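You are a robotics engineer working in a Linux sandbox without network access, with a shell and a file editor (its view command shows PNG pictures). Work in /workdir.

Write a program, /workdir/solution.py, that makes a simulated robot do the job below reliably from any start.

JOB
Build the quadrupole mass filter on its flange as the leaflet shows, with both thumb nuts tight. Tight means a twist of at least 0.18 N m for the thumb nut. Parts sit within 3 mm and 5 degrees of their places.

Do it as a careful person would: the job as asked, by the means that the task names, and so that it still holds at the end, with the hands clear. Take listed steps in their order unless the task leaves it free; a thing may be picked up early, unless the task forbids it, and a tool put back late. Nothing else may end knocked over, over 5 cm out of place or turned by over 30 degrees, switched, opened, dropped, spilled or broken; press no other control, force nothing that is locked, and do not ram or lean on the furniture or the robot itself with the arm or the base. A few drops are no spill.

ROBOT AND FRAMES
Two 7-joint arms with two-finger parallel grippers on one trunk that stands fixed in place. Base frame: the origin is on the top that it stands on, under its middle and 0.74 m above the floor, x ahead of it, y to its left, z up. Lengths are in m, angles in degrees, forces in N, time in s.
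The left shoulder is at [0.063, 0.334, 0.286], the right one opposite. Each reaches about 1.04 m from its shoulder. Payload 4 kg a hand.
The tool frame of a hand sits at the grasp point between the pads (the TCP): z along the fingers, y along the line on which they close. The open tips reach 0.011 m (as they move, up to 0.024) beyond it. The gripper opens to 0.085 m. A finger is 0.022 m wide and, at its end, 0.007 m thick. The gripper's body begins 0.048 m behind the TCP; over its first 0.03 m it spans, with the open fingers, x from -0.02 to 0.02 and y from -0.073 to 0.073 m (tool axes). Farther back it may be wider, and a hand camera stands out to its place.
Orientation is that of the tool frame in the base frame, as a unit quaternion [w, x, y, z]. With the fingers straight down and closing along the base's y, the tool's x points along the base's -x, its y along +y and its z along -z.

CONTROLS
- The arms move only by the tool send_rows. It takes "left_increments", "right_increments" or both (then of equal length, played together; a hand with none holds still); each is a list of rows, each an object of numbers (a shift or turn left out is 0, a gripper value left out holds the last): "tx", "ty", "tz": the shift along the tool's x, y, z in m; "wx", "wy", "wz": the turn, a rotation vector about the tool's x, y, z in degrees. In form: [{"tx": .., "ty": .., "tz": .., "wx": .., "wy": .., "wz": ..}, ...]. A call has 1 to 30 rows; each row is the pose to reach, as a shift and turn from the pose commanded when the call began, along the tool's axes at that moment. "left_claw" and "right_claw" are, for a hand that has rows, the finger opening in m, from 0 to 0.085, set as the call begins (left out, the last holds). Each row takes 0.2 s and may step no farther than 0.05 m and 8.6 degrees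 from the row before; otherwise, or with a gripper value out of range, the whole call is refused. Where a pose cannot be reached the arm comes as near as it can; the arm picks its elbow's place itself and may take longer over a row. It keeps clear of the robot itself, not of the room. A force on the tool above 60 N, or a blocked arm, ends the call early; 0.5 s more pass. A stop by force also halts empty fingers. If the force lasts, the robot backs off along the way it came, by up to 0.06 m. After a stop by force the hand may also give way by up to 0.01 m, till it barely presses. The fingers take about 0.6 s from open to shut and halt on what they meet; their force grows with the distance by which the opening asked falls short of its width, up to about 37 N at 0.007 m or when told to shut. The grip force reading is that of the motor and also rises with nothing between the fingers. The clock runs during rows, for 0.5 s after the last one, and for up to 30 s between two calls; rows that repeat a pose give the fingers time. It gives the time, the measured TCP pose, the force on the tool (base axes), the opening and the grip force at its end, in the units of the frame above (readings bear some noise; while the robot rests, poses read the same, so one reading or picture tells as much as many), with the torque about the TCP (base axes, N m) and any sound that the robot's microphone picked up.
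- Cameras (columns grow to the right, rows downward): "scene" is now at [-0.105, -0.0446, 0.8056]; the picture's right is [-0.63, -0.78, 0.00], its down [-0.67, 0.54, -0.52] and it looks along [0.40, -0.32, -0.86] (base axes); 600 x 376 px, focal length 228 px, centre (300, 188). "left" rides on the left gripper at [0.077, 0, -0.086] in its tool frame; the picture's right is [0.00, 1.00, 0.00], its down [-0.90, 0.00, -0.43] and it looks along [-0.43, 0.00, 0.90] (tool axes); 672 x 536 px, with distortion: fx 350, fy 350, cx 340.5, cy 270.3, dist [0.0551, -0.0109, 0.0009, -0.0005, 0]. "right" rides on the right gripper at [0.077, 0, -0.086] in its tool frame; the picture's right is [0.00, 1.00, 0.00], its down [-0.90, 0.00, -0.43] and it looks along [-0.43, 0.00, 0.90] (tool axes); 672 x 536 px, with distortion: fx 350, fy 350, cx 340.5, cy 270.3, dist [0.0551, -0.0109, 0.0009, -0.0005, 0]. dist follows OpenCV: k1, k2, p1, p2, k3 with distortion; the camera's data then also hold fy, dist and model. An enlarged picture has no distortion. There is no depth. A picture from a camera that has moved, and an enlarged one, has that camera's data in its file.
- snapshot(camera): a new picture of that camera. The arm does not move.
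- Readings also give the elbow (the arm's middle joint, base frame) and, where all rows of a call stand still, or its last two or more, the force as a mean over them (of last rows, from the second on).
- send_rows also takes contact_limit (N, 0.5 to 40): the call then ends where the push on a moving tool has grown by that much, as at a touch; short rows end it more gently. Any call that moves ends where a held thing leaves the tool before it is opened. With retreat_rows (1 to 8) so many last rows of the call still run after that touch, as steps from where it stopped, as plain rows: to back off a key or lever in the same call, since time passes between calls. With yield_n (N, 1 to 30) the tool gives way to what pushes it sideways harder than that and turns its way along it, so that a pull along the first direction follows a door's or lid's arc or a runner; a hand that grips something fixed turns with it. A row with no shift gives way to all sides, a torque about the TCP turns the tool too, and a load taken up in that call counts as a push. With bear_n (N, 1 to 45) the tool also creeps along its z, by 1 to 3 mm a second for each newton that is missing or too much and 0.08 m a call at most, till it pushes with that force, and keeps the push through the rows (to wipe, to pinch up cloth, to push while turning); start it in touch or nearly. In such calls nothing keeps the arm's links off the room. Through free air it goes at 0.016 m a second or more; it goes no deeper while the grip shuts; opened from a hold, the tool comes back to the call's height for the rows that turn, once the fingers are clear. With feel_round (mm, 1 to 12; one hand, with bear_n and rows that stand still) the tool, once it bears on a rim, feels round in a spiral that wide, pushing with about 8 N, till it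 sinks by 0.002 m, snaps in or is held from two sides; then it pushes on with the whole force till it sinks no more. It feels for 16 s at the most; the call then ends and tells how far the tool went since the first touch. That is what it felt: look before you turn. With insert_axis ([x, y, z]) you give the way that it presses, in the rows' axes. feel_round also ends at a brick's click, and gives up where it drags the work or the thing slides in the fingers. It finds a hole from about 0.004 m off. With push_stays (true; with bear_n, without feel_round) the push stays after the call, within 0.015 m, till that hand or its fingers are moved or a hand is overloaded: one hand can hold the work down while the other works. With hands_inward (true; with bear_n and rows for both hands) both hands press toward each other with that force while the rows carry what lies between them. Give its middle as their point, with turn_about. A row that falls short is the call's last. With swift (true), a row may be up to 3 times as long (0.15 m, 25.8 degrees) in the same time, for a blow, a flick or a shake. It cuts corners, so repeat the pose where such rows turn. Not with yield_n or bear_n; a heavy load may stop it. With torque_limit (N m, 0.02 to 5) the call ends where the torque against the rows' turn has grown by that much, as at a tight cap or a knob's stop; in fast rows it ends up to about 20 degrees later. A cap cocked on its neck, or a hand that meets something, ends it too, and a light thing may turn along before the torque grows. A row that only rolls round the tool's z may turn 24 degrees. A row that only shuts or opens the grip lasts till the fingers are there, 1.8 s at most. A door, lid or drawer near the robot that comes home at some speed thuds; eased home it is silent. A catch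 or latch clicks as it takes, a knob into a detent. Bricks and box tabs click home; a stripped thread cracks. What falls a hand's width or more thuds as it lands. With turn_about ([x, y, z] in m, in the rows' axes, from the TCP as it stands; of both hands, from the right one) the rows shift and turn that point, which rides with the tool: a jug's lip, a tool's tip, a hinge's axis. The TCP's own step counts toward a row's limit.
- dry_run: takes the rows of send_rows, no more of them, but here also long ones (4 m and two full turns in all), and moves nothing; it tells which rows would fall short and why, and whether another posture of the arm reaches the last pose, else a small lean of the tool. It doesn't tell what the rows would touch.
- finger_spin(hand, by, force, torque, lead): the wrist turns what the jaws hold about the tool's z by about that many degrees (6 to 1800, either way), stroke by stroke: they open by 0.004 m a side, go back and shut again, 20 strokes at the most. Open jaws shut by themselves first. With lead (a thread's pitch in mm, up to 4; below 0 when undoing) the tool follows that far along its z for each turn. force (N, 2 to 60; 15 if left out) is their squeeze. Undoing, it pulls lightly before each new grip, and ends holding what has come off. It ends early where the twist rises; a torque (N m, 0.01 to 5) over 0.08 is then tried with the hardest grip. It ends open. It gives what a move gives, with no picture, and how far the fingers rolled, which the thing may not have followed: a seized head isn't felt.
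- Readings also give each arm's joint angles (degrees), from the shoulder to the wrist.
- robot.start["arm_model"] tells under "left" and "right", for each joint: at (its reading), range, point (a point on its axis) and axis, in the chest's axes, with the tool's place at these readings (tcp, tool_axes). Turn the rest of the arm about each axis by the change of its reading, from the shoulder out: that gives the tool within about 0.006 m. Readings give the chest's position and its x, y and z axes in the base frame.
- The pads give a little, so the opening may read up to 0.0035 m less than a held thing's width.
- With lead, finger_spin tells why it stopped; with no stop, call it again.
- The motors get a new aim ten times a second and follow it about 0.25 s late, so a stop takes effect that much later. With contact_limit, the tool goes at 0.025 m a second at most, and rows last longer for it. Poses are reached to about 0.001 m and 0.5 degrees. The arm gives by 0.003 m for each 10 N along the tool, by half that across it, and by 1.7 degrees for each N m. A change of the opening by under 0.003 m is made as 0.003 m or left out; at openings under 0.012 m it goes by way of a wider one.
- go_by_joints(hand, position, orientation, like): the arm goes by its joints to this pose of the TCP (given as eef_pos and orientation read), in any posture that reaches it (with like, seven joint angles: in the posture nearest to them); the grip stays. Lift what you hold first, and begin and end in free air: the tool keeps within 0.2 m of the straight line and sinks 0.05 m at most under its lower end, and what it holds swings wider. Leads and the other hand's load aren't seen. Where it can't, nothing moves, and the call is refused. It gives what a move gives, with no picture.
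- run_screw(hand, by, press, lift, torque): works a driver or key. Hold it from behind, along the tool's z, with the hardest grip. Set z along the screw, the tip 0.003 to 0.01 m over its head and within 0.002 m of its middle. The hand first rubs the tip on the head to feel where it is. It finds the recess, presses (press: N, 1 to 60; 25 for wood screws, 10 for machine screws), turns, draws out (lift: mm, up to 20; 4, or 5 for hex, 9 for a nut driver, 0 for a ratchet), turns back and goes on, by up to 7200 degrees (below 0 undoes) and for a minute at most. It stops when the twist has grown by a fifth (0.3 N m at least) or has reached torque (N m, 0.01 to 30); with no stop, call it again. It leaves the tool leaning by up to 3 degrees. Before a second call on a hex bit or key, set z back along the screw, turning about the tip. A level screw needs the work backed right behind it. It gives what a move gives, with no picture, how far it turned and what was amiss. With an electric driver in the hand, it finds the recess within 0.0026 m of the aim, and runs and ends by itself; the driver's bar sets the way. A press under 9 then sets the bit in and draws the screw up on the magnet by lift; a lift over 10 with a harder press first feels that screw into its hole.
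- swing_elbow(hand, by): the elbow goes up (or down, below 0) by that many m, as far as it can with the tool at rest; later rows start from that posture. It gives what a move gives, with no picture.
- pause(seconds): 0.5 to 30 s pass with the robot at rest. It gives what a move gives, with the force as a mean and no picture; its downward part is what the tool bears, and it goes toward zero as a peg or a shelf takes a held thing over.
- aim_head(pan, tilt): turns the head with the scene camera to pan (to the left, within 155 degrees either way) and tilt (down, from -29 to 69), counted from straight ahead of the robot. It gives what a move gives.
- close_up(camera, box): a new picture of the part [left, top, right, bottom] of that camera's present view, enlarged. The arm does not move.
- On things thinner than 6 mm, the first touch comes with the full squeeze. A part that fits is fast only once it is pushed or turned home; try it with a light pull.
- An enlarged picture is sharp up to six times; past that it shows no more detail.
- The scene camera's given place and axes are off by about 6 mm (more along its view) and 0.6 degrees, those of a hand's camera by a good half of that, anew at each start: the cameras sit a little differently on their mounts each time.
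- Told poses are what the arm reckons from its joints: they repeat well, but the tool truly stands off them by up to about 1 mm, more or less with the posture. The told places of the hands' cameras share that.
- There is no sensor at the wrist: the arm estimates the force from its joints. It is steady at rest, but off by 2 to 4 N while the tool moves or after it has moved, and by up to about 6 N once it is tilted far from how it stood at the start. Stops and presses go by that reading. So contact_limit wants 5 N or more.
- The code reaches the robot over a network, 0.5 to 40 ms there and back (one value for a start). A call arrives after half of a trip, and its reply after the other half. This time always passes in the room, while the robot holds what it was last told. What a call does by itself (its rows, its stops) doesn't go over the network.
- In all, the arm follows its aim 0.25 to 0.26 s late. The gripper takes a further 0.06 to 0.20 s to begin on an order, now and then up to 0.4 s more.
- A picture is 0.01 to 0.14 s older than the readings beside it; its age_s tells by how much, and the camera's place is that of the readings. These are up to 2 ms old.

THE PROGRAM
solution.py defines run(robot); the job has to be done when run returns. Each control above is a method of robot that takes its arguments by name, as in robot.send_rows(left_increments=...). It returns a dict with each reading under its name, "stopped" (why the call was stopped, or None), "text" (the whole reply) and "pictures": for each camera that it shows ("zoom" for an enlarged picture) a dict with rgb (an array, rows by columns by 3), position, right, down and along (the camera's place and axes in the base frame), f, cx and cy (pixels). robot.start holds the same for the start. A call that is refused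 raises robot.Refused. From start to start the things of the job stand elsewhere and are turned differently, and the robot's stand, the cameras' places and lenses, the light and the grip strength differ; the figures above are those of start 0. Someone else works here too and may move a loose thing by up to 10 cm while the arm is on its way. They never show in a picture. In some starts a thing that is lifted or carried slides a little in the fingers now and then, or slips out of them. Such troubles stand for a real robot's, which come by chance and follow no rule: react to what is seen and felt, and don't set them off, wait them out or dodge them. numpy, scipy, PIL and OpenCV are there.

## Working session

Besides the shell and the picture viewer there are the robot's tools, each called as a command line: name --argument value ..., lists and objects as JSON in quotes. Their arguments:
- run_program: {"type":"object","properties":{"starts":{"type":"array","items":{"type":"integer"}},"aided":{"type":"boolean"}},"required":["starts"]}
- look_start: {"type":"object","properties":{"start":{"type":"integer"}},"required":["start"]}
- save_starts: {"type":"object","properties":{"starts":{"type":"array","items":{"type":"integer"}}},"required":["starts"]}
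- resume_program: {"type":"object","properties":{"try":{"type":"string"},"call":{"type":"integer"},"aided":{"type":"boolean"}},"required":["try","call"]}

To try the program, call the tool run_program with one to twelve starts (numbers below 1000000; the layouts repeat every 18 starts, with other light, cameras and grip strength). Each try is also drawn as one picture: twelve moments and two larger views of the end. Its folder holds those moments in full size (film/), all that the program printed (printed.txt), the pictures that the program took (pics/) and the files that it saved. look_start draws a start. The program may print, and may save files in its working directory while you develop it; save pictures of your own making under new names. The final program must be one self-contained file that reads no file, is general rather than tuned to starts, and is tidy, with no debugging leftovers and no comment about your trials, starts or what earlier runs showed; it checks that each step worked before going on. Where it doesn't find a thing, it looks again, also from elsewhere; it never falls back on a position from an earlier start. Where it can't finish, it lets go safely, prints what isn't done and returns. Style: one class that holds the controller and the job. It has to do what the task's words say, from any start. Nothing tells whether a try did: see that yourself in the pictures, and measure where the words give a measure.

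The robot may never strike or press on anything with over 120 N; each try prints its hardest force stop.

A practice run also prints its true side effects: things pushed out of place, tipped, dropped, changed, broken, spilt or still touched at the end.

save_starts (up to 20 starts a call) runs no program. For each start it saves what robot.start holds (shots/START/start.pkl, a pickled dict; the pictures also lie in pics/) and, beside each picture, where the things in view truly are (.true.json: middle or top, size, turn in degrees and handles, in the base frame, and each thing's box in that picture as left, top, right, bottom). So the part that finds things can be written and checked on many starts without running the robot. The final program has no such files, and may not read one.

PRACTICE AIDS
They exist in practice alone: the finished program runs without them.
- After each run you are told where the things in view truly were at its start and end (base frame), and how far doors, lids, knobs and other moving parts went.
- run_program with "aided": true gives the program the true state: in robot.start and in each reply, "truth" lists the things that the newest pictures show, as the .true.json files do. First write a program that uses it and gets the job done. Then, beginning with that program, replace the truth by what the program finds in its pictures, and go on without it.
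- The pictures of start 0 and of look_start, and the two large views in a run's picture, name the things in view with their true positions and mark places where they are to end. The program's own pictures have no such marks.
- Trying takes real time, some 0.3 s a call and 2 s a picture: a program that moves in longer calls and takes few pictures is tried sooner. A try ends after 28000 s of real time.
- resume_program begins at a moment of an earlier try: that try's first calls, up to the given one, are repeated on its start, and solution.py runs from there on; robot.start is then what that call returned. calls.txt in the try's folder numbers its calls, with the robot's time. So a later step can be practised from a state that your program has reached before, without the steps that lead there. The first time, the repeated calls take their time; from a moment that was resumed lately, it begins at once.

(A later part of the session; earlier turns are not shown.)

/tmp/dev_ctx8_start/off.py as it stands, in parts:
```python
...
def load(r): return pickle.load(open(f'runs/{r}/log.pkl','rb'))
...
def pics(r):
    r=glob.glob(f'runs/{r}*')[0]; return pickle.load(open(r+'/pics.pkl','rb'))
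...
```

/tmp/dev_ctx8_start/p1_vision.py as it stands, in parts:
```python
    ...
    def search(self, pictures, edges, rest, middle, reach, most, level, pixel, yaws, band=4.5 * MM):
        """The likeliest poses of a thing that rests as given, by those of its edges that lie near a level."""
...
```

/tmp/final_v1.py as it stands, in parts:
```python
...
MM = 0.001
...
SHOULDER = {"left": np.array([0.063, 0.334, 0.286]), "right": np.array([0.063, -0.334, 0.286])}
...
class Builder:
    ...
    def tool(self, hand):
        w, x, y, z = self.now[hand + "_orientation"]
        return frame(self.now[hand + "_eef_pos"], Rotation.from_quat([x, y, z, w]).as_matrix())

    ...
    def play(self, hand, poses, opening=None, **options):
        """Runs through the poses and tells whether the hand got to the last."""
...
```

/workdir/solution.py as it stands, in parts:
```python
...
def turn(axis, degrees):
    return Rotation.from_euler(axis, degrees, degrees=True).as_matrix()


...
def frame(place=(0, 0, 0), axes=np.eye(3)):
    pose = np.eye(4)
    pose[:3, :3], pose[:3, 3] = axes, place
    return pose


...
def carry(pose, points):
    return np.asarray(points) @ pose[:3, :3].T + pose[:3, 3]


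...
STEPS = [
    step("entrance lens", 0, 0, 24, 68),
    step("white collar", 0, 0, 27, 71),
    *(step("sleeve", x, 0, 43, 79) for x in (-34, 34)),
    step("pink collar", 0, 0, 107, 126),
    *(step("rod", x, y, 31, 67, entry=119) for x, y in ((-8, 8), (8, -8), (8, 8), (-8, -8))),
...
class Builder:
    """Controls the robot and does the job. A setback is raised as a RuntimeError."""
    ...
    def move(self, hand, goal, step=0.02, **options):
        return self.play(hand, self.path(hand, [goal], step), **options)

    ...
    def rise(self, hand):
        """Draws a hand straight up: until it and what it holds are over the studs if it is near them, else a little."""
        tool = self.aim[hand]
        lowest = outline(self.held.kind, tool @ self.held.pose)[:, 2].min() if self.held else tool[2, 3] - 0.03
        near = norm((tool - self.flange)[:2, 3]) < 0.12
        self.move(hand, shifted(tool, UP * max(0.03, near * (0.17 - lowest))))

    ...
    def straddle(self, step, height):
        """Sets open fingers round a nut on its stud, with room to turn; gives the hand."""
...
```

```bash
cd /workdir; cat > dev/twist.py <<'E'


# ---- TWIST GAUGE (resume from the end of a try, aided) ----
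def run(robot):
    start = dict(robot.start); start['pictures'] = {c: robot.snapshot(camera=c)['pictures'][c] for c in ('scene', 'left', 'right')}
    class R:
        Refused = robot.Refused
        def __getattr__(s, n): return getattr(robot, n)
    r = R(); r.start = start
    if 'arm_model' not in start: Builder.unwind = lambda s, h: None
    b = Builder(r); b.parked = {'left', 'right'}; b.seated = list(STEPS)
    def truth(cam):
        t = robot.snapshot(camera=cam)['truth']
        return t
    nuts = [t for t in truth('scene') + truth('left') if t['name'] == 'thumb nut']
    print(nuts[0])
    x = np.mean(sorted({round(t['centre'][0], 3) for t in nuts})); b.flange = frame((0.38 if x < .43 else .48, -0.19, 0))
    for step in STEPS[-2:]:
        hand = b.straddle(step, step.seat[2])
        b.move(hand, b.aim[hand], opening=0)
        def note(a):
            p = robot.pause(seconds=0.5); t = truth(hand); me = carry(b.flange, step.seat)
            n = min([o for o in t if o['name'] == 'thumb nut'], key=lambda o: norm(np.array(o['centre'])[:2] - me[:2]))
            fl = [o for o in t if o['name'] in ('exit lens', 'quadrupole flange')]
            key = [k for k in n if 'turn' in k or 'yaw' in k][0]
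            print(a, 'tq %.2f w %.1f nut %s z %s' % (p[hand + '_wrist_torque'][2], p[hand + '_gripper_width'] * 1e3, n[key], n['centre'][2]), [(o['name'][:4], o[key], o['centre'][2]) for o in fl])
        note(0)
        for i in range(14):
            b.move(hand, b.aim[hand] @ frame(axes=turn('z', 4))); note(4 * i + 4)
        b.move(hand, b.aim[hand], opening=0.035); b.rise(hand)
E
cat /tmp/final_v1.py dev/twist.py > solution.py
```

```text
(no output)
```

resume_program --try "046_start210" --call 533 --aided true

```text
start 210: the program ran to its end; ended at 1026 s after 105 calls; force stops 0; side effects: none; picture: runs/047_start210/film.png
truly, at the start (base frame, m): entrance lens middle [0.044, -0.216, 0.018], turned -2.0 degrees; white pole collar middle [0.151, -0.25, 0.021], turned -86.0 degrees; pink pole collar middle [0.177, -0.124, 0.022], turned -172.0 degrees; exit lens middle [0.046, -0.14, 0.02], turned -2.0 degrees; pole rod middle [0.587, -0.124, 0.058], turned -6.0 degrees; pole rod middle [0.631, -0.129, 0.058], turned -6.0 degrees; pole rod middle [0.675, -0.134, 0.058], turned -6.0 degrees; pole rod middle [0.718, -0.139, 0.058], turned -6.0 degrees; long sleeve middle [0.581, -0.18, 0.04], turned -6.0 degrees; short spacer middle [0.641, -0.158, 0.016], turned 9.0 degrees; long sleeve middle [0.712, -0.195, 0.04], turned -6.0 degrees; short spacer middle [0.683, -0.192, 0.016], turned -44.0 degrees; thumb nut middle [0.6, -0.235, 0.016], turned -6.0 degrees; thumb nut middle [0.682, -0.244, 0.016], turned -6.0 degrees; quadrupole leaflet middle [0.688, 0.069, 0.133], turned 13.0 degrees; pole board middle [0.647, -0.187, 0.019], turned -6.0 degrees
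truly, at the end (base frame, m): entrance lens middle [0.379, -0.189, 0.026], turned 0.0 degrees; white pole collar middle [0.379, -0.189, 0.035], turned 0.0 degrees; pink pole collar middle [0.38, -0.19, 0.113], turned -180.0 degrees; exit lens middle [0.379, -0.189, 0.138], turned 0.0 degrees; pole rod middle [0.387, -0.182, 0.081], turned -10.0 degrees; pole rod middle [0.388, -0.198, 0.081], turned 12.0 degrees; pole rod middle [0.372, -0.182, 0.081], turned -4.0 degrees; pole rod middle [0.371, -0.197, 0.081], turned -11.0 degrees; long sleeve middle [0.346, -0.19, 0.075], turned -6.0 degrees; short spacer middle [0.414, -0.19, 0.127], turned -61.0 degrees; long sleeve middle [0.414, -0.19, 0.075], turned -37.0 degrees; short spacer middle [0.346, -0.19, 0.127], turned -17.0 degrees; thumb nut middle [0.414, -0.19, 0.145], turned -12.0 degrees; thumb nut middle [0.346, -0.19, 0.145], turned 33.0 degrees; quadrupole flange middle [0.38, -0.19, 0.077], turned 0.0 degrees; pole board middle [0.647, -0.187, 0.019], turned -6.0 degrees
0.025, 0.024, 0.015], 'yaw': -9.0, 'tilt': 0, 'foot_top_z': [0.138, 0.153]}
0 tq -0.08 w 24.4 nut 36.0 z 0.145 [('exit', 0.0, 0.138), ('quad', 0.0, 0.077)]
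4 tq 0.04 w 24.8 nut 35.0 z 0.145 [('exit', 0.0, 0.138), ('quad', 0.0, 0.077)]
8 tq -0.04 w 24.8 nut 35.0 z 0.145 [('exit', 0.0, 0.138), ('quad', 0.0, 0.077)]
12 tq 0.04 w 25.2 nut 35.0 z 0.145 [('exit', 0.0, 0.138), ('quad', 0.0, 0.077)]
16 tq -0.09 w 25.2 nut 35.0 z 0.145 [('exit', 0.0, 0.138), ('quad', 0.0, 0.077)]
20 tq 0.00 w 25.2 nut 34.0 z 0.145 [('exit', 0.0, 0.138), ('quad', 0.0, 0.077)]
24 tq -0.19 w 25.2 nut 34.0 z 0.145 [('exit', 0.0, 0.138), ('quad', 0.0, 0.077)]
28 tq -0.21 w 24.8 nut 34.0 z 0.145 [('exit', 0.0, 0.138), ('quad', 0.0, 0.077)]
32 tq -0.22 w 24.4 nut 34.0 z 0.145 [('exit', 0.0, 0.138), ('quad', 0.0, 0.077)]
36 tq 0.07 w 23.9 nut 34.0 z 0.145 [('exit', 0.0, 0.138), ('quad', 0.0, 0.077)]
40 tq 0.02 w 24.4 nut 34.0 z 0.145 [('exit', 0.0, 0.138), ('quad', 0.0, 0.077)]
44 tq -0.11 w 24.8 nut 34.0 z 0.145 [('exit', 0.0, 0.138), ('quad', 0.0, 0.077)]
48 tq 0.03 w 25.2 nut 33.0 z 0.145 [('exit', 0.0, 0.138), ('quad', 0.0, 0.077)]
52 tq -0.14 w 25.2 nut 33.0 z 0.145 [('exit', 0.0, 0.138), ('quad', 0.0, 0.077)]
56 tq -0.04 w 25.2 nut 33.0 z 0.145 [('exit', 0.0, 0.138), ('quad', 0.0, 0.077)]
0 tq -0.22 w 25.2 nut -9.0 z 0.145 [('exit', 0.0, 0.138), ('quad', 0.0, 0.077)]
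4 tq -0.03 w 25.2 nut -9.0 z 0.145 [('exit', 0.0, 0.138), ('quad', 0.0, 0.077)]
8 tq -0.12 w 24.8 nut -9.0 z 0.145 [('exit', 0.0, 0.138), ('quad', 0.0, 0.077)]
12 tq -0.04 w 24.4 nut -9.0 z 0.145 [('exit', 0.0, 0.138), ('quad', 0.0, 0.077)]
16 tq 0.09 w 24.4 nut -10.0 z 0.145 [('exit', 0.0, 0.138), ('quad', 0.0, 0.077)]
20 tq 0.04 w 24.8 nut -10.0 z 0.145 [('exit', 0.0, 0.138), ('quad', 0.0, 0.077)]
24 tq -0.09 w 25.2 nut -10.0 z 0.145 [('exit', 0.0, 0.138), ('quad', 0.0, 0.077)]
28 tq -0.16 w 25.2 nut -11.0 z 0.145 [('exit', 0.0, 0.138), ('quad', 0.0, 0.077)]
32 tq -0.06 w 25.2 nut -11.0 z 0.145 [('exit', 0.0, 0.138), ('quad', 0.0, 0.077)]
36 tq 0.01 w 25.2 nut -11.0 z 0.145 [('exit', 0.0, 0.138), ('quad', 0.0, 0.077)]
40 tq -0.09 w 25.2 nut -11.0 z 0.145 [('exit', 0.0, 0.138), ('quad', 0.0, 0.077)]
44 tq -0.12 w 24.8 nut -11.0 z 0.145 [('exit', 0.0, 0.138), ('quad', 0.0, 0.077)]
48 tq -0.42 w 24.4 nut -11.0 z 0.145 [('exit', 0.0, 0.138), ('quad', 0.0, 0.077)]
52 tq 0.07 w 23.9 nut -11.0 z 0.145 [('exit', 0.0, 0.138), ('quad', 0.0, 0.077)]
56 tq 0.01 w 24.4 nut -12.0 z 0.145 [('exit', 0.0, 0.138), ('quad', 0.0, 0.077)]
```

```bash
cd /workdir; cp /tmp/final_v1.py solution.py; cat > /tmp/zs.py <<'E'
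import pickle,sys,glob
for r in sys.argv[1:]:
  for d in sorted(glob.glob(f'/workdir/runs/{r}*')):
    P=pickle.load(open(d+'/pics.pkl','rb')); last=None; out=[]
    for n,p in enumerate(P):
        if not p.get('truth'): continue
        fx=p['state']['flange'][0,3]
        T=[t for t in p['truth'] if abs(t['centre'][0]-fx)<.05 and abs(t['centre'][1]+.19)<.01]
        z=lambda name:''.join(sorted('%d'%(round(t['centre'][2]*1e3)%10) for t in T if t['name']==name and t['centre'][2]<.148)) or '-'
        s=z('entrance lens')+z('short spacer')+z('exit lens')+z('thumb nut')
        if s[0]!='-' and s!=last and not p['state']['held']: out.append('%d:%s'%(p['state']['seated'],s)); last=s
    print(d.split('/')[-1],' '.join(out))
E
python3 /tmp/zs.py 036 043 044 045 | cut -c1-250
```

```text
036_start42 0:6--- 9:67-- 10:677-- 11:67-- 11:6778- 12:678- 12:6778- 12:678- 12:66674 12:6674 13:66744 14:56744
036_start43 0:6--- 9:67-- 10:677-- 11:6778- 12:66674 13:666744 14:566744
036_start44 0:6--- 9:67-- 10:677-- 11:6779- 12:66674 13:566744
036_start45 0:6--- 9:67-- 10:677-- 11:6779- 12:66674 13:666744 14:566744
036_start46 0:6--- 9:67-- 10:677-- 11:6778- 12:66674 13:566744
036_start47 0:6--- 9:67-- 10:6--- 10:677-- 10:67-- 11:6--- 11:6778- 12:6-8- 12:678- 12:6-8- 12:6674 12:6-74 13:6-744 14:5-744
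036_start48 0:6--- 9:67-- 10:6--- 10:677-- 10:67-- 11:6778- 12:678- 12:6674 13:66744 14:56744
036_start49 0:6--- 9:67-- 10:677-- 11:6778- 12:66674 13:666744 14:566744
036_start50 0:6--- 9:67-- 10:677-- 11:6778- 12:66674 13:666744 14:566744
036_start51 0:6--- 9:67-- 10:677-- 11:6778- 12:66674 13:566744
036_start52 0:6--- 9:67-- 10:677-- 11:6778- 12:66674 13:566744
036_start53 0:6--- 9:67-- 10:6--- 10:677-- 10:67-- 11:6778- 12:678- 12:6674 13:66674 13:6674 13:66744 14:56744
043_start1073 0:6--- 9:67-- 10:677-- 11:6778- 12:66674 13:666744 14:566744
043_start1077 0:6--- 9:67-- 10:677-- 11:6778- 12:66674 13:566744
043_start1099 0:6--- 9:67-- 10:677-- 11:6779- 12:66674 13:566744
043_start44 0:6--- 9:67-- 10:677-- 11:6778- 12:66674 13:566744
044_start1000 0:6--- 9:67-- 10:677-- 11:6778- 12:66674 13:566744
044_start1001 0:6---
044_start1002 0:6--- 9:67-- 10:677-- 11:6778- 12:66674 13:566744
044_start1003 0:6--- 9:67-- 10:677-- 11:6778- 12:66674 13:666744 14:566744
044_start1004 0:6--- 9:67-- 10:677-- 11:6779- 12:66674 13:566744
044_start1005 0:6--- 9:67-- 10:677-- 11:6778- 12:66674 13:566744
045_start1001 0:6--- 9:67-- 10:677-- 11:6778- 12:66674 13:6667- 13:66674 13:6667- 13:566744 13:56674 14:566744 14:56674
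045_start1006 0:6--- 9:67-- 10:677-- 11:6779- 12:66674 13:566744
045_start1008 0:6--- 9:67-- 10:677-- 11:6779- 12:66674 13:566744
045_start1010 0:6--- 9:67-- 10:677-- 11:6778- 12:66674 13:566744
```

```bash
cd /workdir; sed -n '425,459p' runs/046_start210/calls.txt | tr '\n' ';'; cat > solution.py <<'E'
import numpy as np
def run(robot):
    hand = min(('left','right'), key=lambda h: robot.start[h+'_eef_pos'][2])
    def tr():
        t = robot.snapshot(camera=hand)['truth']
        print('   ', [(o['name'][:7], o['centre'], o['yaw'], o['tilt']) for o in t if o['name'] in ('thumb nut','exit lens','short spacer','entrance lens','quadrupole flange') and abs(o['centre'][0]-.38)<.05])
    print(hand, robot.start[hand+'_eef_pos']); tr()
    for i in range(5):
        r = robot.finger_spin(hand=hand, by=720, force=15, torque=0.25, lead=1.0)
        print(i, r['time'], r['stopped'], r[hand+'_eef_pos'], r[hand+'_ft_force'], r[hand+'_wrist_torque'], [l for l in r['text'].split('\n') if not l.startswith(('left_','right_','chest','time','head'))]); tr()
E
```

```text
425 534.0 s send_rows;426 534.0 s close_up;427 534.2 s dry_run;428 535.3 s send_rows;429 535.3 s close_up;430 536.6 s send_rows;431 538.3 s send_rows;432 539.4 s send_rows;433 541.5 s send_rows;434 541.8 s dry_run;435 544.9 s send_rows;436 544.9 s close_up;437 545.1 s dry_run;438 546.6 s send_rows;439 546.6 s close_up;440 548.1 s send_rows;441 550.0 s send_rows;442 553.5 s send_rows;443 554.6 s send_rows;444 554.6 s close_up;445 555.9 s send_rows;446 557.2 s send_rows;447 558.3 s send_rows;448 558.3 s dry_run;449 561.2 s send_rows;450 561.2 s close_up;451 561.4 s close_up;452 561.6 s dry_run;453 565.9 s send_rows;454 568.0 s send_rows;455 619.8 s finger_spin;456 679.7 s finger_spin;457 718.8 s finger_spin;458 719.9 s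 send_rows;459 719.9 s dry_run;
```

resume_program --try "046_start210" --call 454 --aided true

```text
start 210: the program ran to its end; ended at 767 s after 11 calls; force stops 0; side effects: none; picture: runs/048_start210/film.png
truly, at the start (base frame, m): entrance lens middle [0.044, -0.216, 0.018], turned -2.0 degrees; white pole collar middle [0.151, -0.25, 0.021], turned -86.0 degrees; pink pole collar middle [0.177, -0.124, 0.022], turned -172.0 degrees; exit lens middle [0.046, -0.14, 0.02], turned -2.0 degrees; pole rod middle [0.587, -0.124, 0.058], turned -6.0 degrees; pole rod middle [0.631, -0.129, 0.058], turned -6.0 degrees; pole rod middle [0.675, -0.134, 0.058], turned -6.0 degrees; pole rod middle [0.718, -0.139, 0.058], turned -6.0 degrees; long sleeve middle [0.581, -0.18, 0.04], turned -6.0 degrees; short spacer middle [0.641, -0.158, 0.016], turned 9.0 degrees; long sleeve middle [0.712, -0.195, 0.04], turned -6.0 degrees; short spacer middle [0.683, -0.192, 0.016], turned -44.0 degrees; thumb nut middle [0.6, -0.235, 0.016], turned -6.0 degrees; thumb nut middle [0.682, -0.244, 0.016], turned -6.0 degrees; quadrupole leaflet middle [0.688, 0.069, 0.133], turned 13.0 degrees; pole board middle [0.647, -0.187, 0.019], turned -6.0 degrees
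truly, at the end (base frame, m): entrance lens middle [0.379, -0.189, 0.026], turned 0.0 degrees; white pole collar middle [0.379, -0.189, 0.035], turned 0.0 degrees; pink pole collar middle [0.379, -0.19, 0.113], turned -180.0 degrees; exit lens middle [0.379, -0.19, 0.137], turned 0.0 degrees; pole rod middle [0.387, -0.182, 0.081], turned -9.0 degrees; pole rod middle [0.388, -0.197, 0.081], turned 12.0 degrees; pole rod middle [0.372, -0.182, 0.081], turned -4.0 degrees; pole rod middle [0.371, -0.197, 0.081], turned -11.0 degrees; long sleeve middle [0.345, -0.19, 0.075], turned -6.0 degrees; short spacer middle [0.413, -0.19, 0.126], turned -61.0 degrees; long sleeve middle [0.413, -0.189, 0.075], turned -37.0 degrees; short spacer middle [0.345, -0.19, 0.126], turned -17.0 degrees; thumb nut middle [0.653, -0.209, 0.016], turned -8.0 degrees; thumb nut middle [0.346, -0.19, 0.144], turned -33.0 degrees; quadrupole flange middle [0.38, -0.19, 0.077], turned 0.0 degrees; blue lab t-shirt middle [0.267, 0.042, 0.044], its own corners (two of the hem, then the upper outer ends) [[0.276, -0.052, 0.004], [0.248, 0.052, 0.002], [0.396, -0.038, 0.012], [0.208, -0.027, 0.001]], the middle of its top edge [0.3, 0.153, 0.004], 12% lying open
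right [0.3448, -0.1886, 0.1708]
    [('entranc', [0.38, -0.189, 0.026], 0.0, 0), ('exit le', [0.379, -0.189, 0.139], 0.0, 0), ('short s', [0.414, -0.189, 0.127], -61.0, 0), ('short s', [0.346, -0.189, 0.127], -17.0, 0), ('thumb n', [0.346, -0.19, 0.15], 8.0, 0), ('quadrup', [0.38, -0.19, 0.077], 0.0, 0)]
0 619.9 None [0.3457, -0.1893, 0.1694] [-0.9, -0.9, 0.5] [0.21, -0.09, -0.14] ['fingers rolled: 720.0', 'strokes: 5']
    [('entranc', [0.38, -0.189, 0.026], 0.0, 0), ('exit le', [0.379, -0.189, 0.138], 0.0, 0), ('short s', [0.414, -0.19, 0.127], -61.0, 0), ('short s', [0.346, -0.189, 0.127], -17.0, 0), ('thumb n', [0.346, -0.19, 0.148], 16.0, 0), ('quadrup', [0.38, -0.19, 0.077], 0.0, 0)]
1 680.1 None [0.3458, -0.1895, 0.1672] [0.0, 0.8, -0.1] [-0.05, 0.03, -0.26] ['fingers rolled: 720.0', 'strokes: 6']
    [('entranc', [0.379, -0.189, 0.026], 0.0, 0), ('exit le', [0.379, -0.189, 0.138], 0.0, 0), ('short s', [0.414, -0.19, 0.127], -61.0, 0), ('short s', [0.346, -0.189, 0.127], -17.0, 0), ('thumb n', [0.346, -0.19, 0.146], 16.0, 0), ('quadrup', [0.38, -0.19, 0.077], 0.0, 0)]
2 740.0 None [0.346, -0.1892, 0.1652] [0.3, -0.2, -0.1] [0.14, -0.02, 0.03] ['fingers rolled: 720.0', 'strokes: 6']
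    [('entranc', [0.379, -0.189, 0.026], 0.0, 0), ('exit le', [0.379, -0.19, 0.137], 0.0, 0), ('short s', [0.413, -0.19, 0.126], -61.0, 0), ('short s', [0.345, -0.19, 0.126], -17.0, 0), ('thumb n', [0.346, -0.19, 0.144], 16.0, 0), ('quadrup', [0.38, -0.19, 0.077], 0.0, 0)]
3 755.6 the twist at the wrist rose to the torque asked for [0.3461, -0.189, 0.165] [0.5, 0.3, 1.1] [0.18, 0.09, -0.03] ['fingers rolled: 53.0', 'strokes: 2', 'stopped: the twist at the wrist rose to the torque asked for']
    [('entranc', [0.379, -0.189, 0.026], 0.0, 0), ('exit le', [0.379, -0.19, 0.137], 0.0, 0), ('short s', [0.413, -0.19, 0.126], -61.0, 0), ('short s', [0.345, -0.19, 0.126], -17.0, 0), ('thumb n', [0.346, -0.19, 0.144], -29.0, 0), ('quadrup', [0.38, -0.19, 0.077], 0.0, 0)]
4 767.1 the twist at the wrist rose to the torque asked for [0.3458, -0.1892, 0.1649] [0.2, 0.3, 1.8] [-0.05, 0.16, -0.17] ['fingers rolled: 1.0', 'strokes: 2', 'stopped: the twist at the wrist rose to the torque asked for']
    [('entranc', [0.379, -0.189, 0.026], 0.0, 0), ('exit le', [0.379, -0.19, 0.137], 0.0, 0), ('short s', [0.413, -0.19, 0.126], -61.0, 0), ('short s', [0.345, -0.19, 0.126], -17.0, 0), ('thumb n', [0.346, -0.19, 0.144], -33.0, 0), ('quadrup', [0.38, -0.19, 0.077], 0.0, 0)]
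```

```bash
cd /workdir; cp /tmp/final_v1.py solution.py; for r in 036_start44 036_start45 043_start1099 044_start1004 045_start1006 045_start1008 045_start1010 036_start42 036_start43 036_start46 036_start49 044_start1002; do echo == $r; grep -v 'in_reach\|measure_fl' runs/$r/dev.txt | awk '/approach.*exit lens/{f=1} f{print} /install DONE exit/{exit}' | grep -v 'take w' | cut -c1-190 | sed 's/stopped in row/row/; s/ J \[.*//'; done
```

```text
== 036_start44
 503.7 #391 approach left exit lens [  38.9 -147.7   15.2] y-1.0 t0.3 lean 0 hold [ 0.  0. -4.] open 52 pic103 sup 0.72 ERR [-1.1  0.3 -1.3] tt0 (0.2s)
 519.1 #413 check_grip pic105 sup 0.69 0.76 0.76 in flange [ -1.2  -0.  162.6] y179.9 t1.5 ERR [-2.4 -0.3 -0.8] tt0 (0.3s)
 522.9 #416 check_grip pic106 sup 0.76 0.77 in flange [ -0.2   0.3 147. ] y-180.0 t0.2 ERR [-1.5 -0.  -1.5] tt1 (0.2s)
 522.9 #416 enter spin 180 release 135.0 (0.6s)
 526.4 #418 play MISS left row 7 (left hand): the force on the too off [ 0.  -0.2  4.5] F [-0.6, 1.9, 0.6]
 531.3 #420 play MISS left row 4 (left hand): the force on the too off [0.  0.7 4.6] F [-1.6, 1.4, 0.9]
 531.3 #421 check_grip pic107 sup 0.74 0.75 0.75 in flange [  0.2   0.4 133.9] y-180.0 t1.0 ERR [-2.1 -1.  -1.5] tt0 (0.3s)
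 531.3 #421 let_go at 134.5 F [-1.6, 1.4, 0.9]
 538.4 #427 inspect exit lens [  1.    0.9 133.5] y-0.4 t1.2 pic109 sup 0.50 0.35 0.24 0.39 0.39 0.25 ERR [-1.3 -0.2 -1.9] tt0 (0.9s)
 538.4 #427 install DONE exit lens (4.0s)
== 036_start45
 496.6 #387 approach left exit lens [  49.4 -143.    15.6] y4.9 t0.4 lean 0 hold [ 0.  0. -4.] open 52 pic97 sup 0.80 ERR [-0.6 -0.  -0.9] tt0 (0.2s)
 510.9 #398 check_grip pic99 sup 0.71 0.78 0.78 in flange [ -0.5   0.8 163.2] y-179.8 t0.5 ERR [-1.3  0.3 -1.2] tt0 (0.3s)
 514.6 #401 check_grip pic100 sup 0.76 0.76 in flange [ -0.1   0.  147.1] y-179.8 t0.1 ERR [-1.   0.6 -0.3] tt1 (0.3s)
 514.6 #401 enter spin 180 release 135.0 (0.6s)
 518.2 #403 play MISS left row 6 (left hand): the force on the too off [-0.4 -0.1  5.3] F [0.0, 1.9, 0.9]
 523.2 #405 play MISS left row 5 (left hand): the force on the too off [-0.4  0.1  5.3] F [-0.3, 1.8, 0.7]
 523.2 #406 check_grip pic101 sup 0.67 0.71 0.73 in flange [ -0.2   0.5 133.8] y179.6 t0.6 ERR [-1.   1.  -1.6] tt0 (0.4s)
 523.2 #406 let_go at 134.2 F [-0.3, 1.8, 0.7]
 530.0 #412 inspect exit lens [  1.2   0.  133.6] y-0.8 t0.8 pic103 sup 0.49 0.37 0.21 0.33 0.26 0.27 ERR [ 0.4  0.5 -1.8] tt0 (1.1s)
 530.0 #412 install DONE exit lens (4.3s)
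== 043_start1099
 479.2 #382 approach left exit lens [ 174.2 -131.3   15.2] y166.0 t0.6 lean 0 hold [ 0.  0. -4.] open 52 pic97 sup 0.73 ERR [ 0.2  0.7 -1.3] tt0 (0.4s)
 489.7 #392 check_grip pic99 sup 0.79 0.79 in flange [ -1.   -0.3 163.8] y-180.0 t0.2 ERR [-0.2  0.3 -0.3] tt1 (0.2s)
 493.4 #395 check_grip pic100 sup 0.79 0.79 in flange [ -0.1  -0.2 147.5] y-179.9 t0.1 ERR [-0.3  0.4 -0.5] tt1 (0.2s)
 493.4 #395 enter spin 180 release 135.0 (0.4s)
 497.0 #397 play MISS left row 7 (left hand): the force on the too off [-0.2  0.1  5.3] F [-0.6, 1.2, -0.1]
 501.9 #399 play MISS left row 5 (left hand): the force on the too off [-0.2  0.2  5.3] F [-0.9, 1.3, 0.7]
 501.9 #400 check_grip pic101 sup 0.74 0.75 in flange [  0.    0.1 134.3] y-179.9 t0.4 ERR [-0.1  0.8 -0.8] tt0 (0.2s)
 501.9 #400 let_go at 134.6 F [-0.9, 1.3, 0.7]
 508.3 #406 inspect exit lens [  1.    0.  134.4] y-0.2 t0.2 pic103 sup 0.60 0.36 0.21 0.35 0.37 0.41 ERR [ 0.6  1.2 -0.7] tt0 (0.9s)
 508.3 #406 install DONE exit lens (3.8s)
== 044_start1004
 650.4 #500 approach left exit lens [  63.2 -134.3   16.4] y172.8 t0.3 lean 0 hold [ 0.  0. -4.] open 52 pic130 sup 0.71 ERR [-0.8  0.7 -0.1] tt0 (0.2s)
 660.8 #510 check_grip pic132 sup 0.47 0.62 0.62 in flange [ -0.4   1.4 160.2] y-179.6 t1.7 ERR [-1.6  0.4 -1.4] tt1 (0.3s)
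 662.0 #513 check_grip pic133 sup 0.63 0.64 in flange [ -0.1  -0.  163.7] y179.9 t0.3 ERR [-1.5  1.  -1.8] tt1 (0.2s)
 665.4 #517 check_grip pic135 sup 0.23 0.22 0.18 0.15 0.22 0.20 in flange [ -0.3  -0.6 146.8] y179.9 t0.3 ERR [-1.6  0.4 -1.8] tt1 (1.8s)
 665.4 #517 enter spin 180 release 135.0 (2.4s)
 670.7 #519 play MISS left row 8 (left hand): the force on the too off [-0.2 -0.2  4.6] F [0.2, 0.2, 0.8]
 675.7 #521 play MISS left row 5 (left hand): the force on the too off [-0.4  0.4  4.4] F [0.4, -0.1, 0.5]
 675.7 #523 check_grip pic137 sup 0.20 0.19 0.18 0.17 0.21 0.23 in flange [ -0.2   0.8 133.6] y179.9 t1.1 ERR [-1.5  0.8 -1.9] tt0 (1.7s)
 675.7 #523 let_go at 134.3 F [0.4, -0.1, 0.5]
 684.2 #529 inspect exit lens [  0.7   0.2 135. ] y-0.2 t0.6 pic139 sup 0.35 0.22 0.21 0.27 0.32 0.26 ERR [-1.4 -0.1 -0.4] tt0 (1.0s)
 684.2 #529 install DONE exit lens (7.0s)
== 045_start1006
 623.6 #461 approach left exit lens [  39.7 -133.3   16.6] y4.6 t0.1 lean 0 hold [ 0.  0. -4.] open 52 pic123 sup 0.61 ERR [0.7 0.8 0.1] tt0 (0.2s)
 638.3 #472 check_grip pic125 sup 0.49 0.63 0.63 in flange [  0.5   0.2 161.1] y-179.7 t1.5 ERR [-0.4 -0.6 -1.4] tt0 (0.3s)
 639.6 #475 check_grip pic126 sup 0.61 0.62 in flange [ -0.5   0.  163.7] y179.8 t0.3 ERR [ 0.5  0.2 -0.8] tt1 (0.3s)
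 643.8 #478 check_grip pic127 sup 0.58 0.56 in flange [ -0.3  -0.1 146.6] y179.8 t0.4 ERR [-0.2 -0.  -0.8] tt1 (0.2s)
 643.8 #478 enter spin 180 release 135.0 (0.8s)
 647.2 #480 play MISS left row 7 (left hand): the force on the too off [-0.2  0.4  4.8] F [0.6, 0.5, 1.3]
 652.3 #482 play MISS left row 5 (left hand): the force on the too off [-0.1 -0.4  4.7] F [0.0, 0.5, 0.6]
 652.3 #484 check_grip pic129 sup 0.27 0.27 0.26 0.25 0.23 0.23 in flange [ -0.8  -0.2 133.6] y-179.8 t1.1 ERR [-0.7 -0.1 -1.8] tt0 (1.6s)
 652.3 #484 let_go at 134.2 F [0.0, 0.5, 0.6]
 660.4 #490 inspect exit lens [  1.1  -0.2 133.6] y-0.4 t0.7 pic131 sup 0.38 0.34 0.29 0.26 0.23 0.25 ERR [ 0.7  0.1 -1.8] tt0 (1.0s)
 660.4 #490 install DONE exit lens (5.5s)
== 045_start1008
 579.8 #449 approach left exit lens [  43.1 -124.5   15.9] y175.8 t0.6 lean 0 hold [ 0.  0. -4.] open 52 pic114 sup 0.68 ERR [ 0.1 -0.6 -0.6] tt0 (0.4s)
 599.5 #467 check_grip pic120 sup 0.15 0.61 0.65 in flange [-11.4  -0.1 159.8] y179.7 t1.1 ERR [-1.3  0.3 -1.7] tt1 (0.3s)
 600.7 #470 check_grip pic121 sup 0.61 0.61 in flange [ -0.5   0.4 162.7] y-179.9 t0.4 ERR [-1.4  0.8 -1.8] tt1 (0.2s)
 604.5 #472 play MISS left row 8 (left hand): the force on the too off [ 0.1 -0.6  4.1] F [2.9, 0.6, 0.8]
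 608.9 #475 check_grip pic122 sup 0.59 0.61 0.61 in flange [ -1.    0.1 147.9] y180.0 t1.1 ERR [-0.9  0.6 -1.6] tt0 (0.3s)
 608.9 #475 enter spin 180 release 135.0 (0.9s)
 612.7 #477 play MISS left row 8 (left hand): the force on the too off [-1.  -0.2  4.5] F [0.1, 0.1, -0.7]
 617.7 #479 play MISS left row 5 (left hand): the force on the too off [-1.1  0.1  4. ] F [0.0, 2.3, 0.4]
 617.7 #480 check_grip pic123 sup 0.54 0.55 0.55 in flange [ -0.7  -0.1 133.4] y180.0 t1.0 ERR [-0.7  0.3 -2.1] tt0 (0.3s)
 617.7 #480 let_go at 134.0 F [0.0, 2.3, 0.4]
 624.9 #486 inspect exit lens [  1.1  -0.6 133.7] y-0.2 t0.2 pic125 sup 0.38 0.24 0.23 0.26 0.22 0.22 ERR [ 0.8  0.  -1.8] tt0 (1.1s)
 624.9 #486 install DONE exit lens (7.3s)
== 045_start1010
 524.3 #402 approach left exit lens [  63.4 -150.7   15.8] y2.1 t0.3 lean 0 hold [ 0.  0. -4.] open 52 pic99 sup 0.81 ERR [ 1.4  0.3 -0.7] tt0 (0.2s)
 538.9 #413 check_grip pic101 sup 0.77 0.78 0.78 in flange [  1.5   0.3 162.6] y-179.7 t0.3 ERR [-0.5  0.2  0.5] tt0 (0.3s)
 542.7 #416 check_grip pic102 sup 0.76 0.76 in flange [ -0.4   0.2 147. ] y-179.8 t0.4 ERR [-0.4  0.1 -0.2] tt1 (0.2s)
 542.7 #416 enter spin 180 release 135.0 (0.5s)
 546.2 #418 play MISS left row 7 (left hand): the force on the too off [ 0.2 -0.6  4.8] F [1.8, 1.9, 0.9]
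 551.3 #420 play MISS left row 5 (left hand): the force on the too off [0.1 0.  4.7] F [0.8, 0.0, 1.6]
 551.3 #421 check_grip pic103 sup 0.72 0.72 in flange [ -0.1   0.  133.7] y-180.0 t0.5 ERR [-0.  -0.1 -0.4] tt0 (0.2s)
 551.3 #421 let_go at 134.0 F [0.8, 0.0, 1.6]
 557.9 #427 inspect exit lens [  0.3   0.2 133.4] y-0.3 t0.3 pic105 sup 0.48 0.40 0.42 0.41 0.42 0.31 ERR [ 0.7  0.2 -0.7] tt0 (0.9s)
 557.9 #427 install DONE exit lens (3.4s)
== 036_start42
 487.4 #385 approach left exit lens [ 151.6 -169.9   15.9] y3.8 t0.4 lean 0 hold [ 0.  0. -4.] open 52 pic96 sup 0.78 ERR [-0.3 -0.9 -0.6] tt0 (0.4s)
 498.1 #395 check_grip pic98 sup 0.74 0.78 0.78 in flange [ -0.3   0.1 161.5] y-179.7 t0.4 ERR [-0.4 -0.6 -0.8] tt0 (0.3s)
 501.4 #398 check_grip pic99 sup 0.73 0.75 in flange [  0.3  -0.5 147.1] y179.9 t0.3 ERR [-0.9 -1.2 -0.2] tt1 (0.2s)
 501.4 #398 enter spin 180 release 135.0 (0.5s)
 505.3 #400 play MISS left row 8 (left hand): the force on the too off [ 0.2 -0.4  5.2] F [0.1, -0.6, 0.5]
 510.4 #402 play MISS left row 4 (left hand): the force on the too off [ 0.  -0.1  4.4] F [-0.6, -1.1, 1.4]
 510.4 #403 check_grip pic100 sup 0.70 0.73 0.73 in flange [  0.1   0.  133.1] y179.9 t0.7 ERR [-1.  -0.7 -1.2] tt0 (0.3s)
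 510.4 #403 let_go at 133.5 F [-0.6, -1.1, 1.4]
 516.8 #409 inspect exit lens [  0.8  -0.1 133.6] y-0.2 t0.2 pic102 sup 0.55 0.31 0.33 0.39 0.37 0.24 ERR [-0.4 -1.  -0.5] tt0 (0.9s)
 516.8 #409 install DONE exit lens (4.2s)
== 036_start43
 508.2 #391 approach left exit lens [  39.2 -156.4   15.6] y9.0 t0.1 lean 0 hold [ 0.  0. -4.] open 52 pic98 sup 0.75 ERR [-1.8 -0.4 -0.9] tt0 (0.5s)
 522.1 #402 check_grip pic100 sup 0.52 0.75 0.75 in flange [ -1.7   0.7 162.1] y-179.8 t0.7 ERR [-2.1 -0.5 -1.3] tt0 (0.3s)
 523.3 #405 check_grip pic101 sup 0.76 0.76 in flange [ -0.5  -0.3 162.5] y-179.8 t0.2 ERR [-2.9 -0.5 -0.9] tt1 (0.2s)
 526.8 #408 check_grip pic102 sup 0.74 0.74 in flange [ -0.1  -0.1 147.2] y-179.8 t0.2 ERR [-2.5 -0.3 -1.2] tt1 (0.2s)
 526.8 #408 enter spin 180 release 135.0 (0.8s)
 530.5 #410 play MISS left row 7 (left hand): the force on the too off [-0.1 -0.4  4.4] F [-0.8, 1.3, 4.0]
 535.4 #412 play MISS left  off [ 0.1 -0.4  4. ] F [0.6, 0.0, 11.1]
 535.4 #413 check_grip pic103 sup 0.61 0.70 0.70 in flange [ -0.   -0.5 133.1] y179.8 t0.9 ERR [-2.4 -0.7 -0.3] tt0 (0.3s)
 535.4 #413 let_go at 133.6 F [0.6, 0.0, 11.1]
 538.3 #415 play MISS left  off [-0.   0.3 -5.5] F [-0.9, -0.4, 1.6]
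 542.4 #419 inspect exit lens [  0.4   0.  132.9] y-0.3 t0.1 pic105 sup 0.46 0.26 0.29 0.28 0.29 0.28 ERR [-1.5 -0.5 -1.4] tt0 (0.9s)
 542.4 #419 install DONE exit lens (4.4s)
== 036_start46
 501.9 #395 approach left exit lens [  49.7 -151.    15.7] y176.2 t0.0 lean 0 hold [ 0.  0. -4.] open 52 pic100 sup 0.70 ERR [-1.3  1.  -0.8] tt0 (0.2s)
 507.4 #399 let_go at 38.5 F [-2.0, -1.3, -0.2]
 508.5 #400 RAISE in play RuntimeError('the exit lens slipped out of the fingers')
 515.1 #405 survey pic101 at [  49.4 -151.3   40.6] boards ['p', 'l']: exit [  49 -149   18] t3 s0.83 TRUE [  50 -151   20] t0 (4.4s)
 522.7 #408 examine pic102 [  49.3 -149.8   18.1] -> [  49.4 -149.9   17.3] az109 t0.3 s0.75 ERR [-0.6  1.1 -0.7] tt0 (0.7s)
 527.0 #411 approach left exit lens [  49.5 -150.9   15.9] y176.2 t0.3 lean 0 hold [ 0.  0. -4.] open 52 pic103 sup 0.72 0.72 0.72 0.20 0.20 0.20 ERR [-0.5  0.2 -0.6] tt0 (0.6s)
 538.5 #421 check_grip pic105 sup 0.65 0.71 0.71 in flange [ -0.2   0.7 162.7] y-179.7 t0.7 ERR [-1.1 -0.1 -0.7] tt0 (0.3s)
 542.1 #424 check_grip pic106 sup 0.73 0.74 in flange [  0.1  -0.2 146.7] y179.8 t0.2 ERR [-1.9  0.  -0.7] tt1 (0.2s)
 542.1 #424 enter spin 180 release 135.0 (0.5s)
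 545.6 #426 play MISS left row 7 (left hand): the force on the too off [-0.  -0.2  4.1] F [-0.9, 0.8, -0.1]
 550.6 #428 play MISS left row 4 (left hand): the force on the too off [ 0.3 -0.   4. ] F [-1.8, 0.6, -1.9]
 550.6 #429 check_grip pic107 sup 0.68 0.70 0.70 in flange [  0.2   0.1 132.9] y179.9 t0.8 ERR [-1.8  0.3 -1.5] tt0 (0.3s)
 550.6 #429 let_go at 133.4 F [-1.8, 0.6, -1.9]
 557.3 #435 inspect exit lens [ -0.2  -0.  132.7] y-0.3 t0.1 pic109 sup 0.44 0.33 0.36 0.27 0.27 0.23 ERR [-1.2  0.5 -1.6] tt0 (0.9s)
 557.3 #435 install DONE exit lens (9.5s)
== 036_start49
 506.2 #385 approach left exit lens [  49.5 -158.8   15.5] y0.3 t0.3 lean 0 hold [ 0.  0. -4.] open 52 pic96 sup 0.77 ERR [ 0.4  0.2 -1. ] tt0 (0.2s)
 520.7 #396 check_grip pic98 sup 0.65 0.74 0.74 in flange [  0.7   0.7 160.8] y-179.4 t0.9 ERR [ 0.4 -0.2 -1.7] tt0 (0.3s)
 522.0 #399 check_grip pic99 sup 0.74 0.74 in flange [ -0.2   0.6 163.8] y-179.8 t0.3 ERR [-0.6 -0.2 -1.8] tt1 (0.2s)
 525.5 #402 check_grip pic100 sup 0.75 0.76 in flange [ -0.    0.2 147.3] y179.8 t0.3 ERR [-0.4  0.3 -1.3] tt1 (0.2s)
 525.5 #402 enter spin 180 release 135.0 (0.8s)
 529.3 #404 play MISS left row 8 (left hand): the force on the too off [ 0.3 -0.3  4.3] F [-1.8, -0.1, 0.0]
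 533.9 #407 check_grip pic101 sup 0.68 0.71 0.70 in flange [  0.   -0.1 132.6] y-179.9 t0.9 ERR [-0.3 -0.  -0.9] tt0 (0.3s)
 533.9 #407 let_go at 133.2 F [-2.4, 1.3, 8.5]
 542.0 #413 inspect exit lens [  1.2   0.  132.3] y-0.5 t0.8 pic103 sup 0.41 0.29 0.40 0.40 0.25 0.27 ERR [ 0.6  0.3 -2.2] tt0 (1.1s)
 542.0 #413 install DONE exit lens (4.5s)
== 044_start1002
 514.0 #401 approach left exit lens [  46.2 -139.8   15.8] y-1.5 t0.3 lean 0 hold [ 0.  0. -4.] open 52 pic100 sup 0.79 ERR [ 0.2  0.2 -0.7] tt0 (0.4s)
 524.9 #423 check_grip pic102 sup 0.69 0.71 0.71 in flange [  0.8   0.9 162.4] y-0.2 t0.8 ERR [ 0.7  0.3 -0.9] tt0 (0.3s)
 528.6 #426 check_grip pic103 sup 0.67 0.67 in flange [  0.2   0.1 147.2] y0.1 t0.1 ERR [ 0.1  0.4 -1.1] tt1 (0.2s)
 528.6 #426 enter spin 0 release 135.0 (0.7s)
 532.3 #428 play MISS left row 7 (left hand): the force on the too off [-0.   0.4  5. ] F [0.1, -0.1, 0.8]
 537.1 #430 play MISS left row 4 (left hand): the force on the too off [ 0.3 -0.4  4.2] F [0.4, -0.5, 1.4]
 537.1 #431 check_grip pic104 sup 0.65 0.68 0.68 in flange [ -0.1  -0.2 132.6] y0.0 t0.8 ERR [ 0.8  0.2 -1.7] tt0 (0.3s)
 537.1 #431 let_go at 133.1 F [0.4, -0.5, 1.4]
 542.4 #437 inspect exit lens [  0.   -0.2 132.3] y-0.1 t0.9 pic106 sup 0.42 0.28 0.31 0.32 0.24 0.25 ERR [ 0.5  0.6 -1.9] tt0 (0.9s)
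 542.4 #437 install DONE exit lens (4.3s)
```

```bash
cd /workdir; sed -n '392,426p' runs/046_start210/calls.txt | tr '\n' ';'; echo; python3 - <<'E'
import glob,re,collections
# how often other plates are caught at the step, and how many attempts they need
C=collections.defaultdict(list)
for f in glob.glob('/workdir/runs/0[34][3-6]_start*/dev.txt'):
    kind=None; on=False
    for l in open(f):
        m=re.search(r'approach (left|right) (\w+ ?[a-z]*) ',l)
        if m: kind=m.group(2).strip()
        if ' enter spin' in l: on=True; seq=''
        elif on and 'MISS' in l: seq+='m'
        elif on and 'check_grip' in l: seq+='|'
        elif on and 'let_go' in l: on=False; C[kind].append(seq)
for k,v in C.items(): print(k,collections.Counter(v).most_common(9))
E
```

```text
392 500.2 s dry_run;393 500.2 s dry_run;394 500.2 s dry_run;395 500.3 s dry_run;396 500.3 s dry_run;397 500.3 s dry_run;398 500.3 s dry_run;399 502.6 s send_rows;400 502.6 s close_up;401 502.8 s dry_run;402 502.9 s dry_run;403 504.6 s send_rows;404 504.6 s close_up;405 506.0 s send_rows;406 508.1 s send_rows;407 508.1 s close_up;408 509.7 s send_rows;409 511.8 s send_rows;410 515.4 s send_rows;411 516.8 s send_rows;412 516.8 s close_up;413 518.0 s send_rows;414 519.3 s send_rows;415 519.3 s dry_run;416 522.0 s send_rows;417 522.0 s close_up;418 522.1 s close_up;419 522.8 s dry_run;420 525.9 s send_rows;421 525.9 s close_up;422 528.4 s send_rows;423 531.1 s send_rows;424 531.1 s dry_run;425 534.0 s send_rows;426 534.0 s close_up;
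entrance lens [('|', 20), ('m|', 11), ('mm|m|', 2), ('mm|mm|mm|mm||mm|m|m|m', 1), ('mm|mm|mm|mm|mm|mm|mmm|mmm|m', 1), ('mm||', 1), ('mm|mm|mm|mm|mm|mm|mm|mm|m', 1)]
white collar [('|', 28), ('m|', 8), ('|m|', 1)]
sleeve [('|', 71)]
pink collar [('|', 26), ('m|', 9), ('m||', 1)]
rod [('', 138)]
spacer [('|', 64), ('m|', 5), ('||', 1)]
exit lens [('mm|', 24), ('m|', 7), ('|', 3)]
nut [('m', 35), ('', 32)]
```

```bash
cd /workdir; cat > dev/wiggle.py <<'E'


# ---- WIGGLE TEST (resume with the exit lens held 3 mm over the step) ----
def run(robot):
    start = dict(robot.start); start['pictures'] = {c: robot.snapshot(camera=c)['pictures'][c] for c in ('scene', 'left', 'right')}
    class R:
        Refused = robot.Refused
        def __getattr__(s, n): return getattr(robot, n)
    r = R(); r.start = start
    b = Builder(r); hand = min(SHOULDER, key=lambda h: b.tool(h)[2, 3]); home = b.tool(hand); rng = np.random.default_rng(1)
    def at(x, y, z, yaw=0): return frame(home[:3, 3] + np.array([x, y, z]) * MM, turn('z', yaw) @ home[:3, :3])
    def z(): return (b.tool(hand)[2, 3] - home[2, 3]) / MM
    def touch(e):
        b.move(hand, at(*e, -9), 1.5 * MM, contact_limit=6); return z()
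    def helix(e):
        z0 = z(); b.play(hand, [at(e[0] + 1.1 * np.cos(1.1 * i), e[1] + 1.1 * np.sin(1.1 * i), z0 - .2 * i) for i in range(14)] + [at(*e, z0 - 2.6)])
    def star(e):
        z0 = z(); P = []
        for i in range(10): P += [at(e[0] + 1.4 * np.cos(2.5 * i), e[1] + 1.4 * np.sin(2.5 * i), z0 - min(2.4, 1.2 + .3 * i))] * 2
        b.play(hand, P + [at(*e, z0 - 2.4)])
    def feel(e):
        b.now = robot.send_rows(**{hand + '_increments': [{}] * 3}, bear_n=10, feel_round=2); b.aim[hand] = b.tool(hand)
    def inward(e):
        z0 = z(); P = [at(e[0] + (1.6 - .05 * i) * np.cos(1.1 * i), e[1] + (1.6 - .05 * i) * np.sin(1.1 * i), z0 - min(2.2, 1 + .2 * i)) for i in range(19)]
        b.play(hand, P + [at(*e, z0 - 2.2)])
    offs = [rng.uniform(-1.1, 1.1, 2) for _ in range(8)]
    for f in (helix, star, feel, inward):
        out = []
        for e in offs:
            b.move(hand, at(*e, 4), 3 * MM); b.move(hand, at(*e, 0), 3 * MM)
            z1 = touch(e); t = b.now['time']; f(e); t = b.now['time'] - t; F = b.now[hand + '_ft_force'][2]; zp = z(); z2 = touch(e)
            T = [o for o in robot.snapshot(camera=hand)['truth'] if o['name'] == 'exit lens'][0]
            out.append('(%.1f %.1f) %.1f>%.1f/%.0fN>%.1f [%d %d %d]' % (*e, z1, zp, F, z2, *(np.round(np.array(T['centre']) * 1e3) % 10)))
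        print(f.__name__, '%.0fs' % t); print('\n'.join('  ' + o for o in out))
E
cat /tmp/final_v1.py dev/wiggle.py > solution.py
```

```text
(no output)
```

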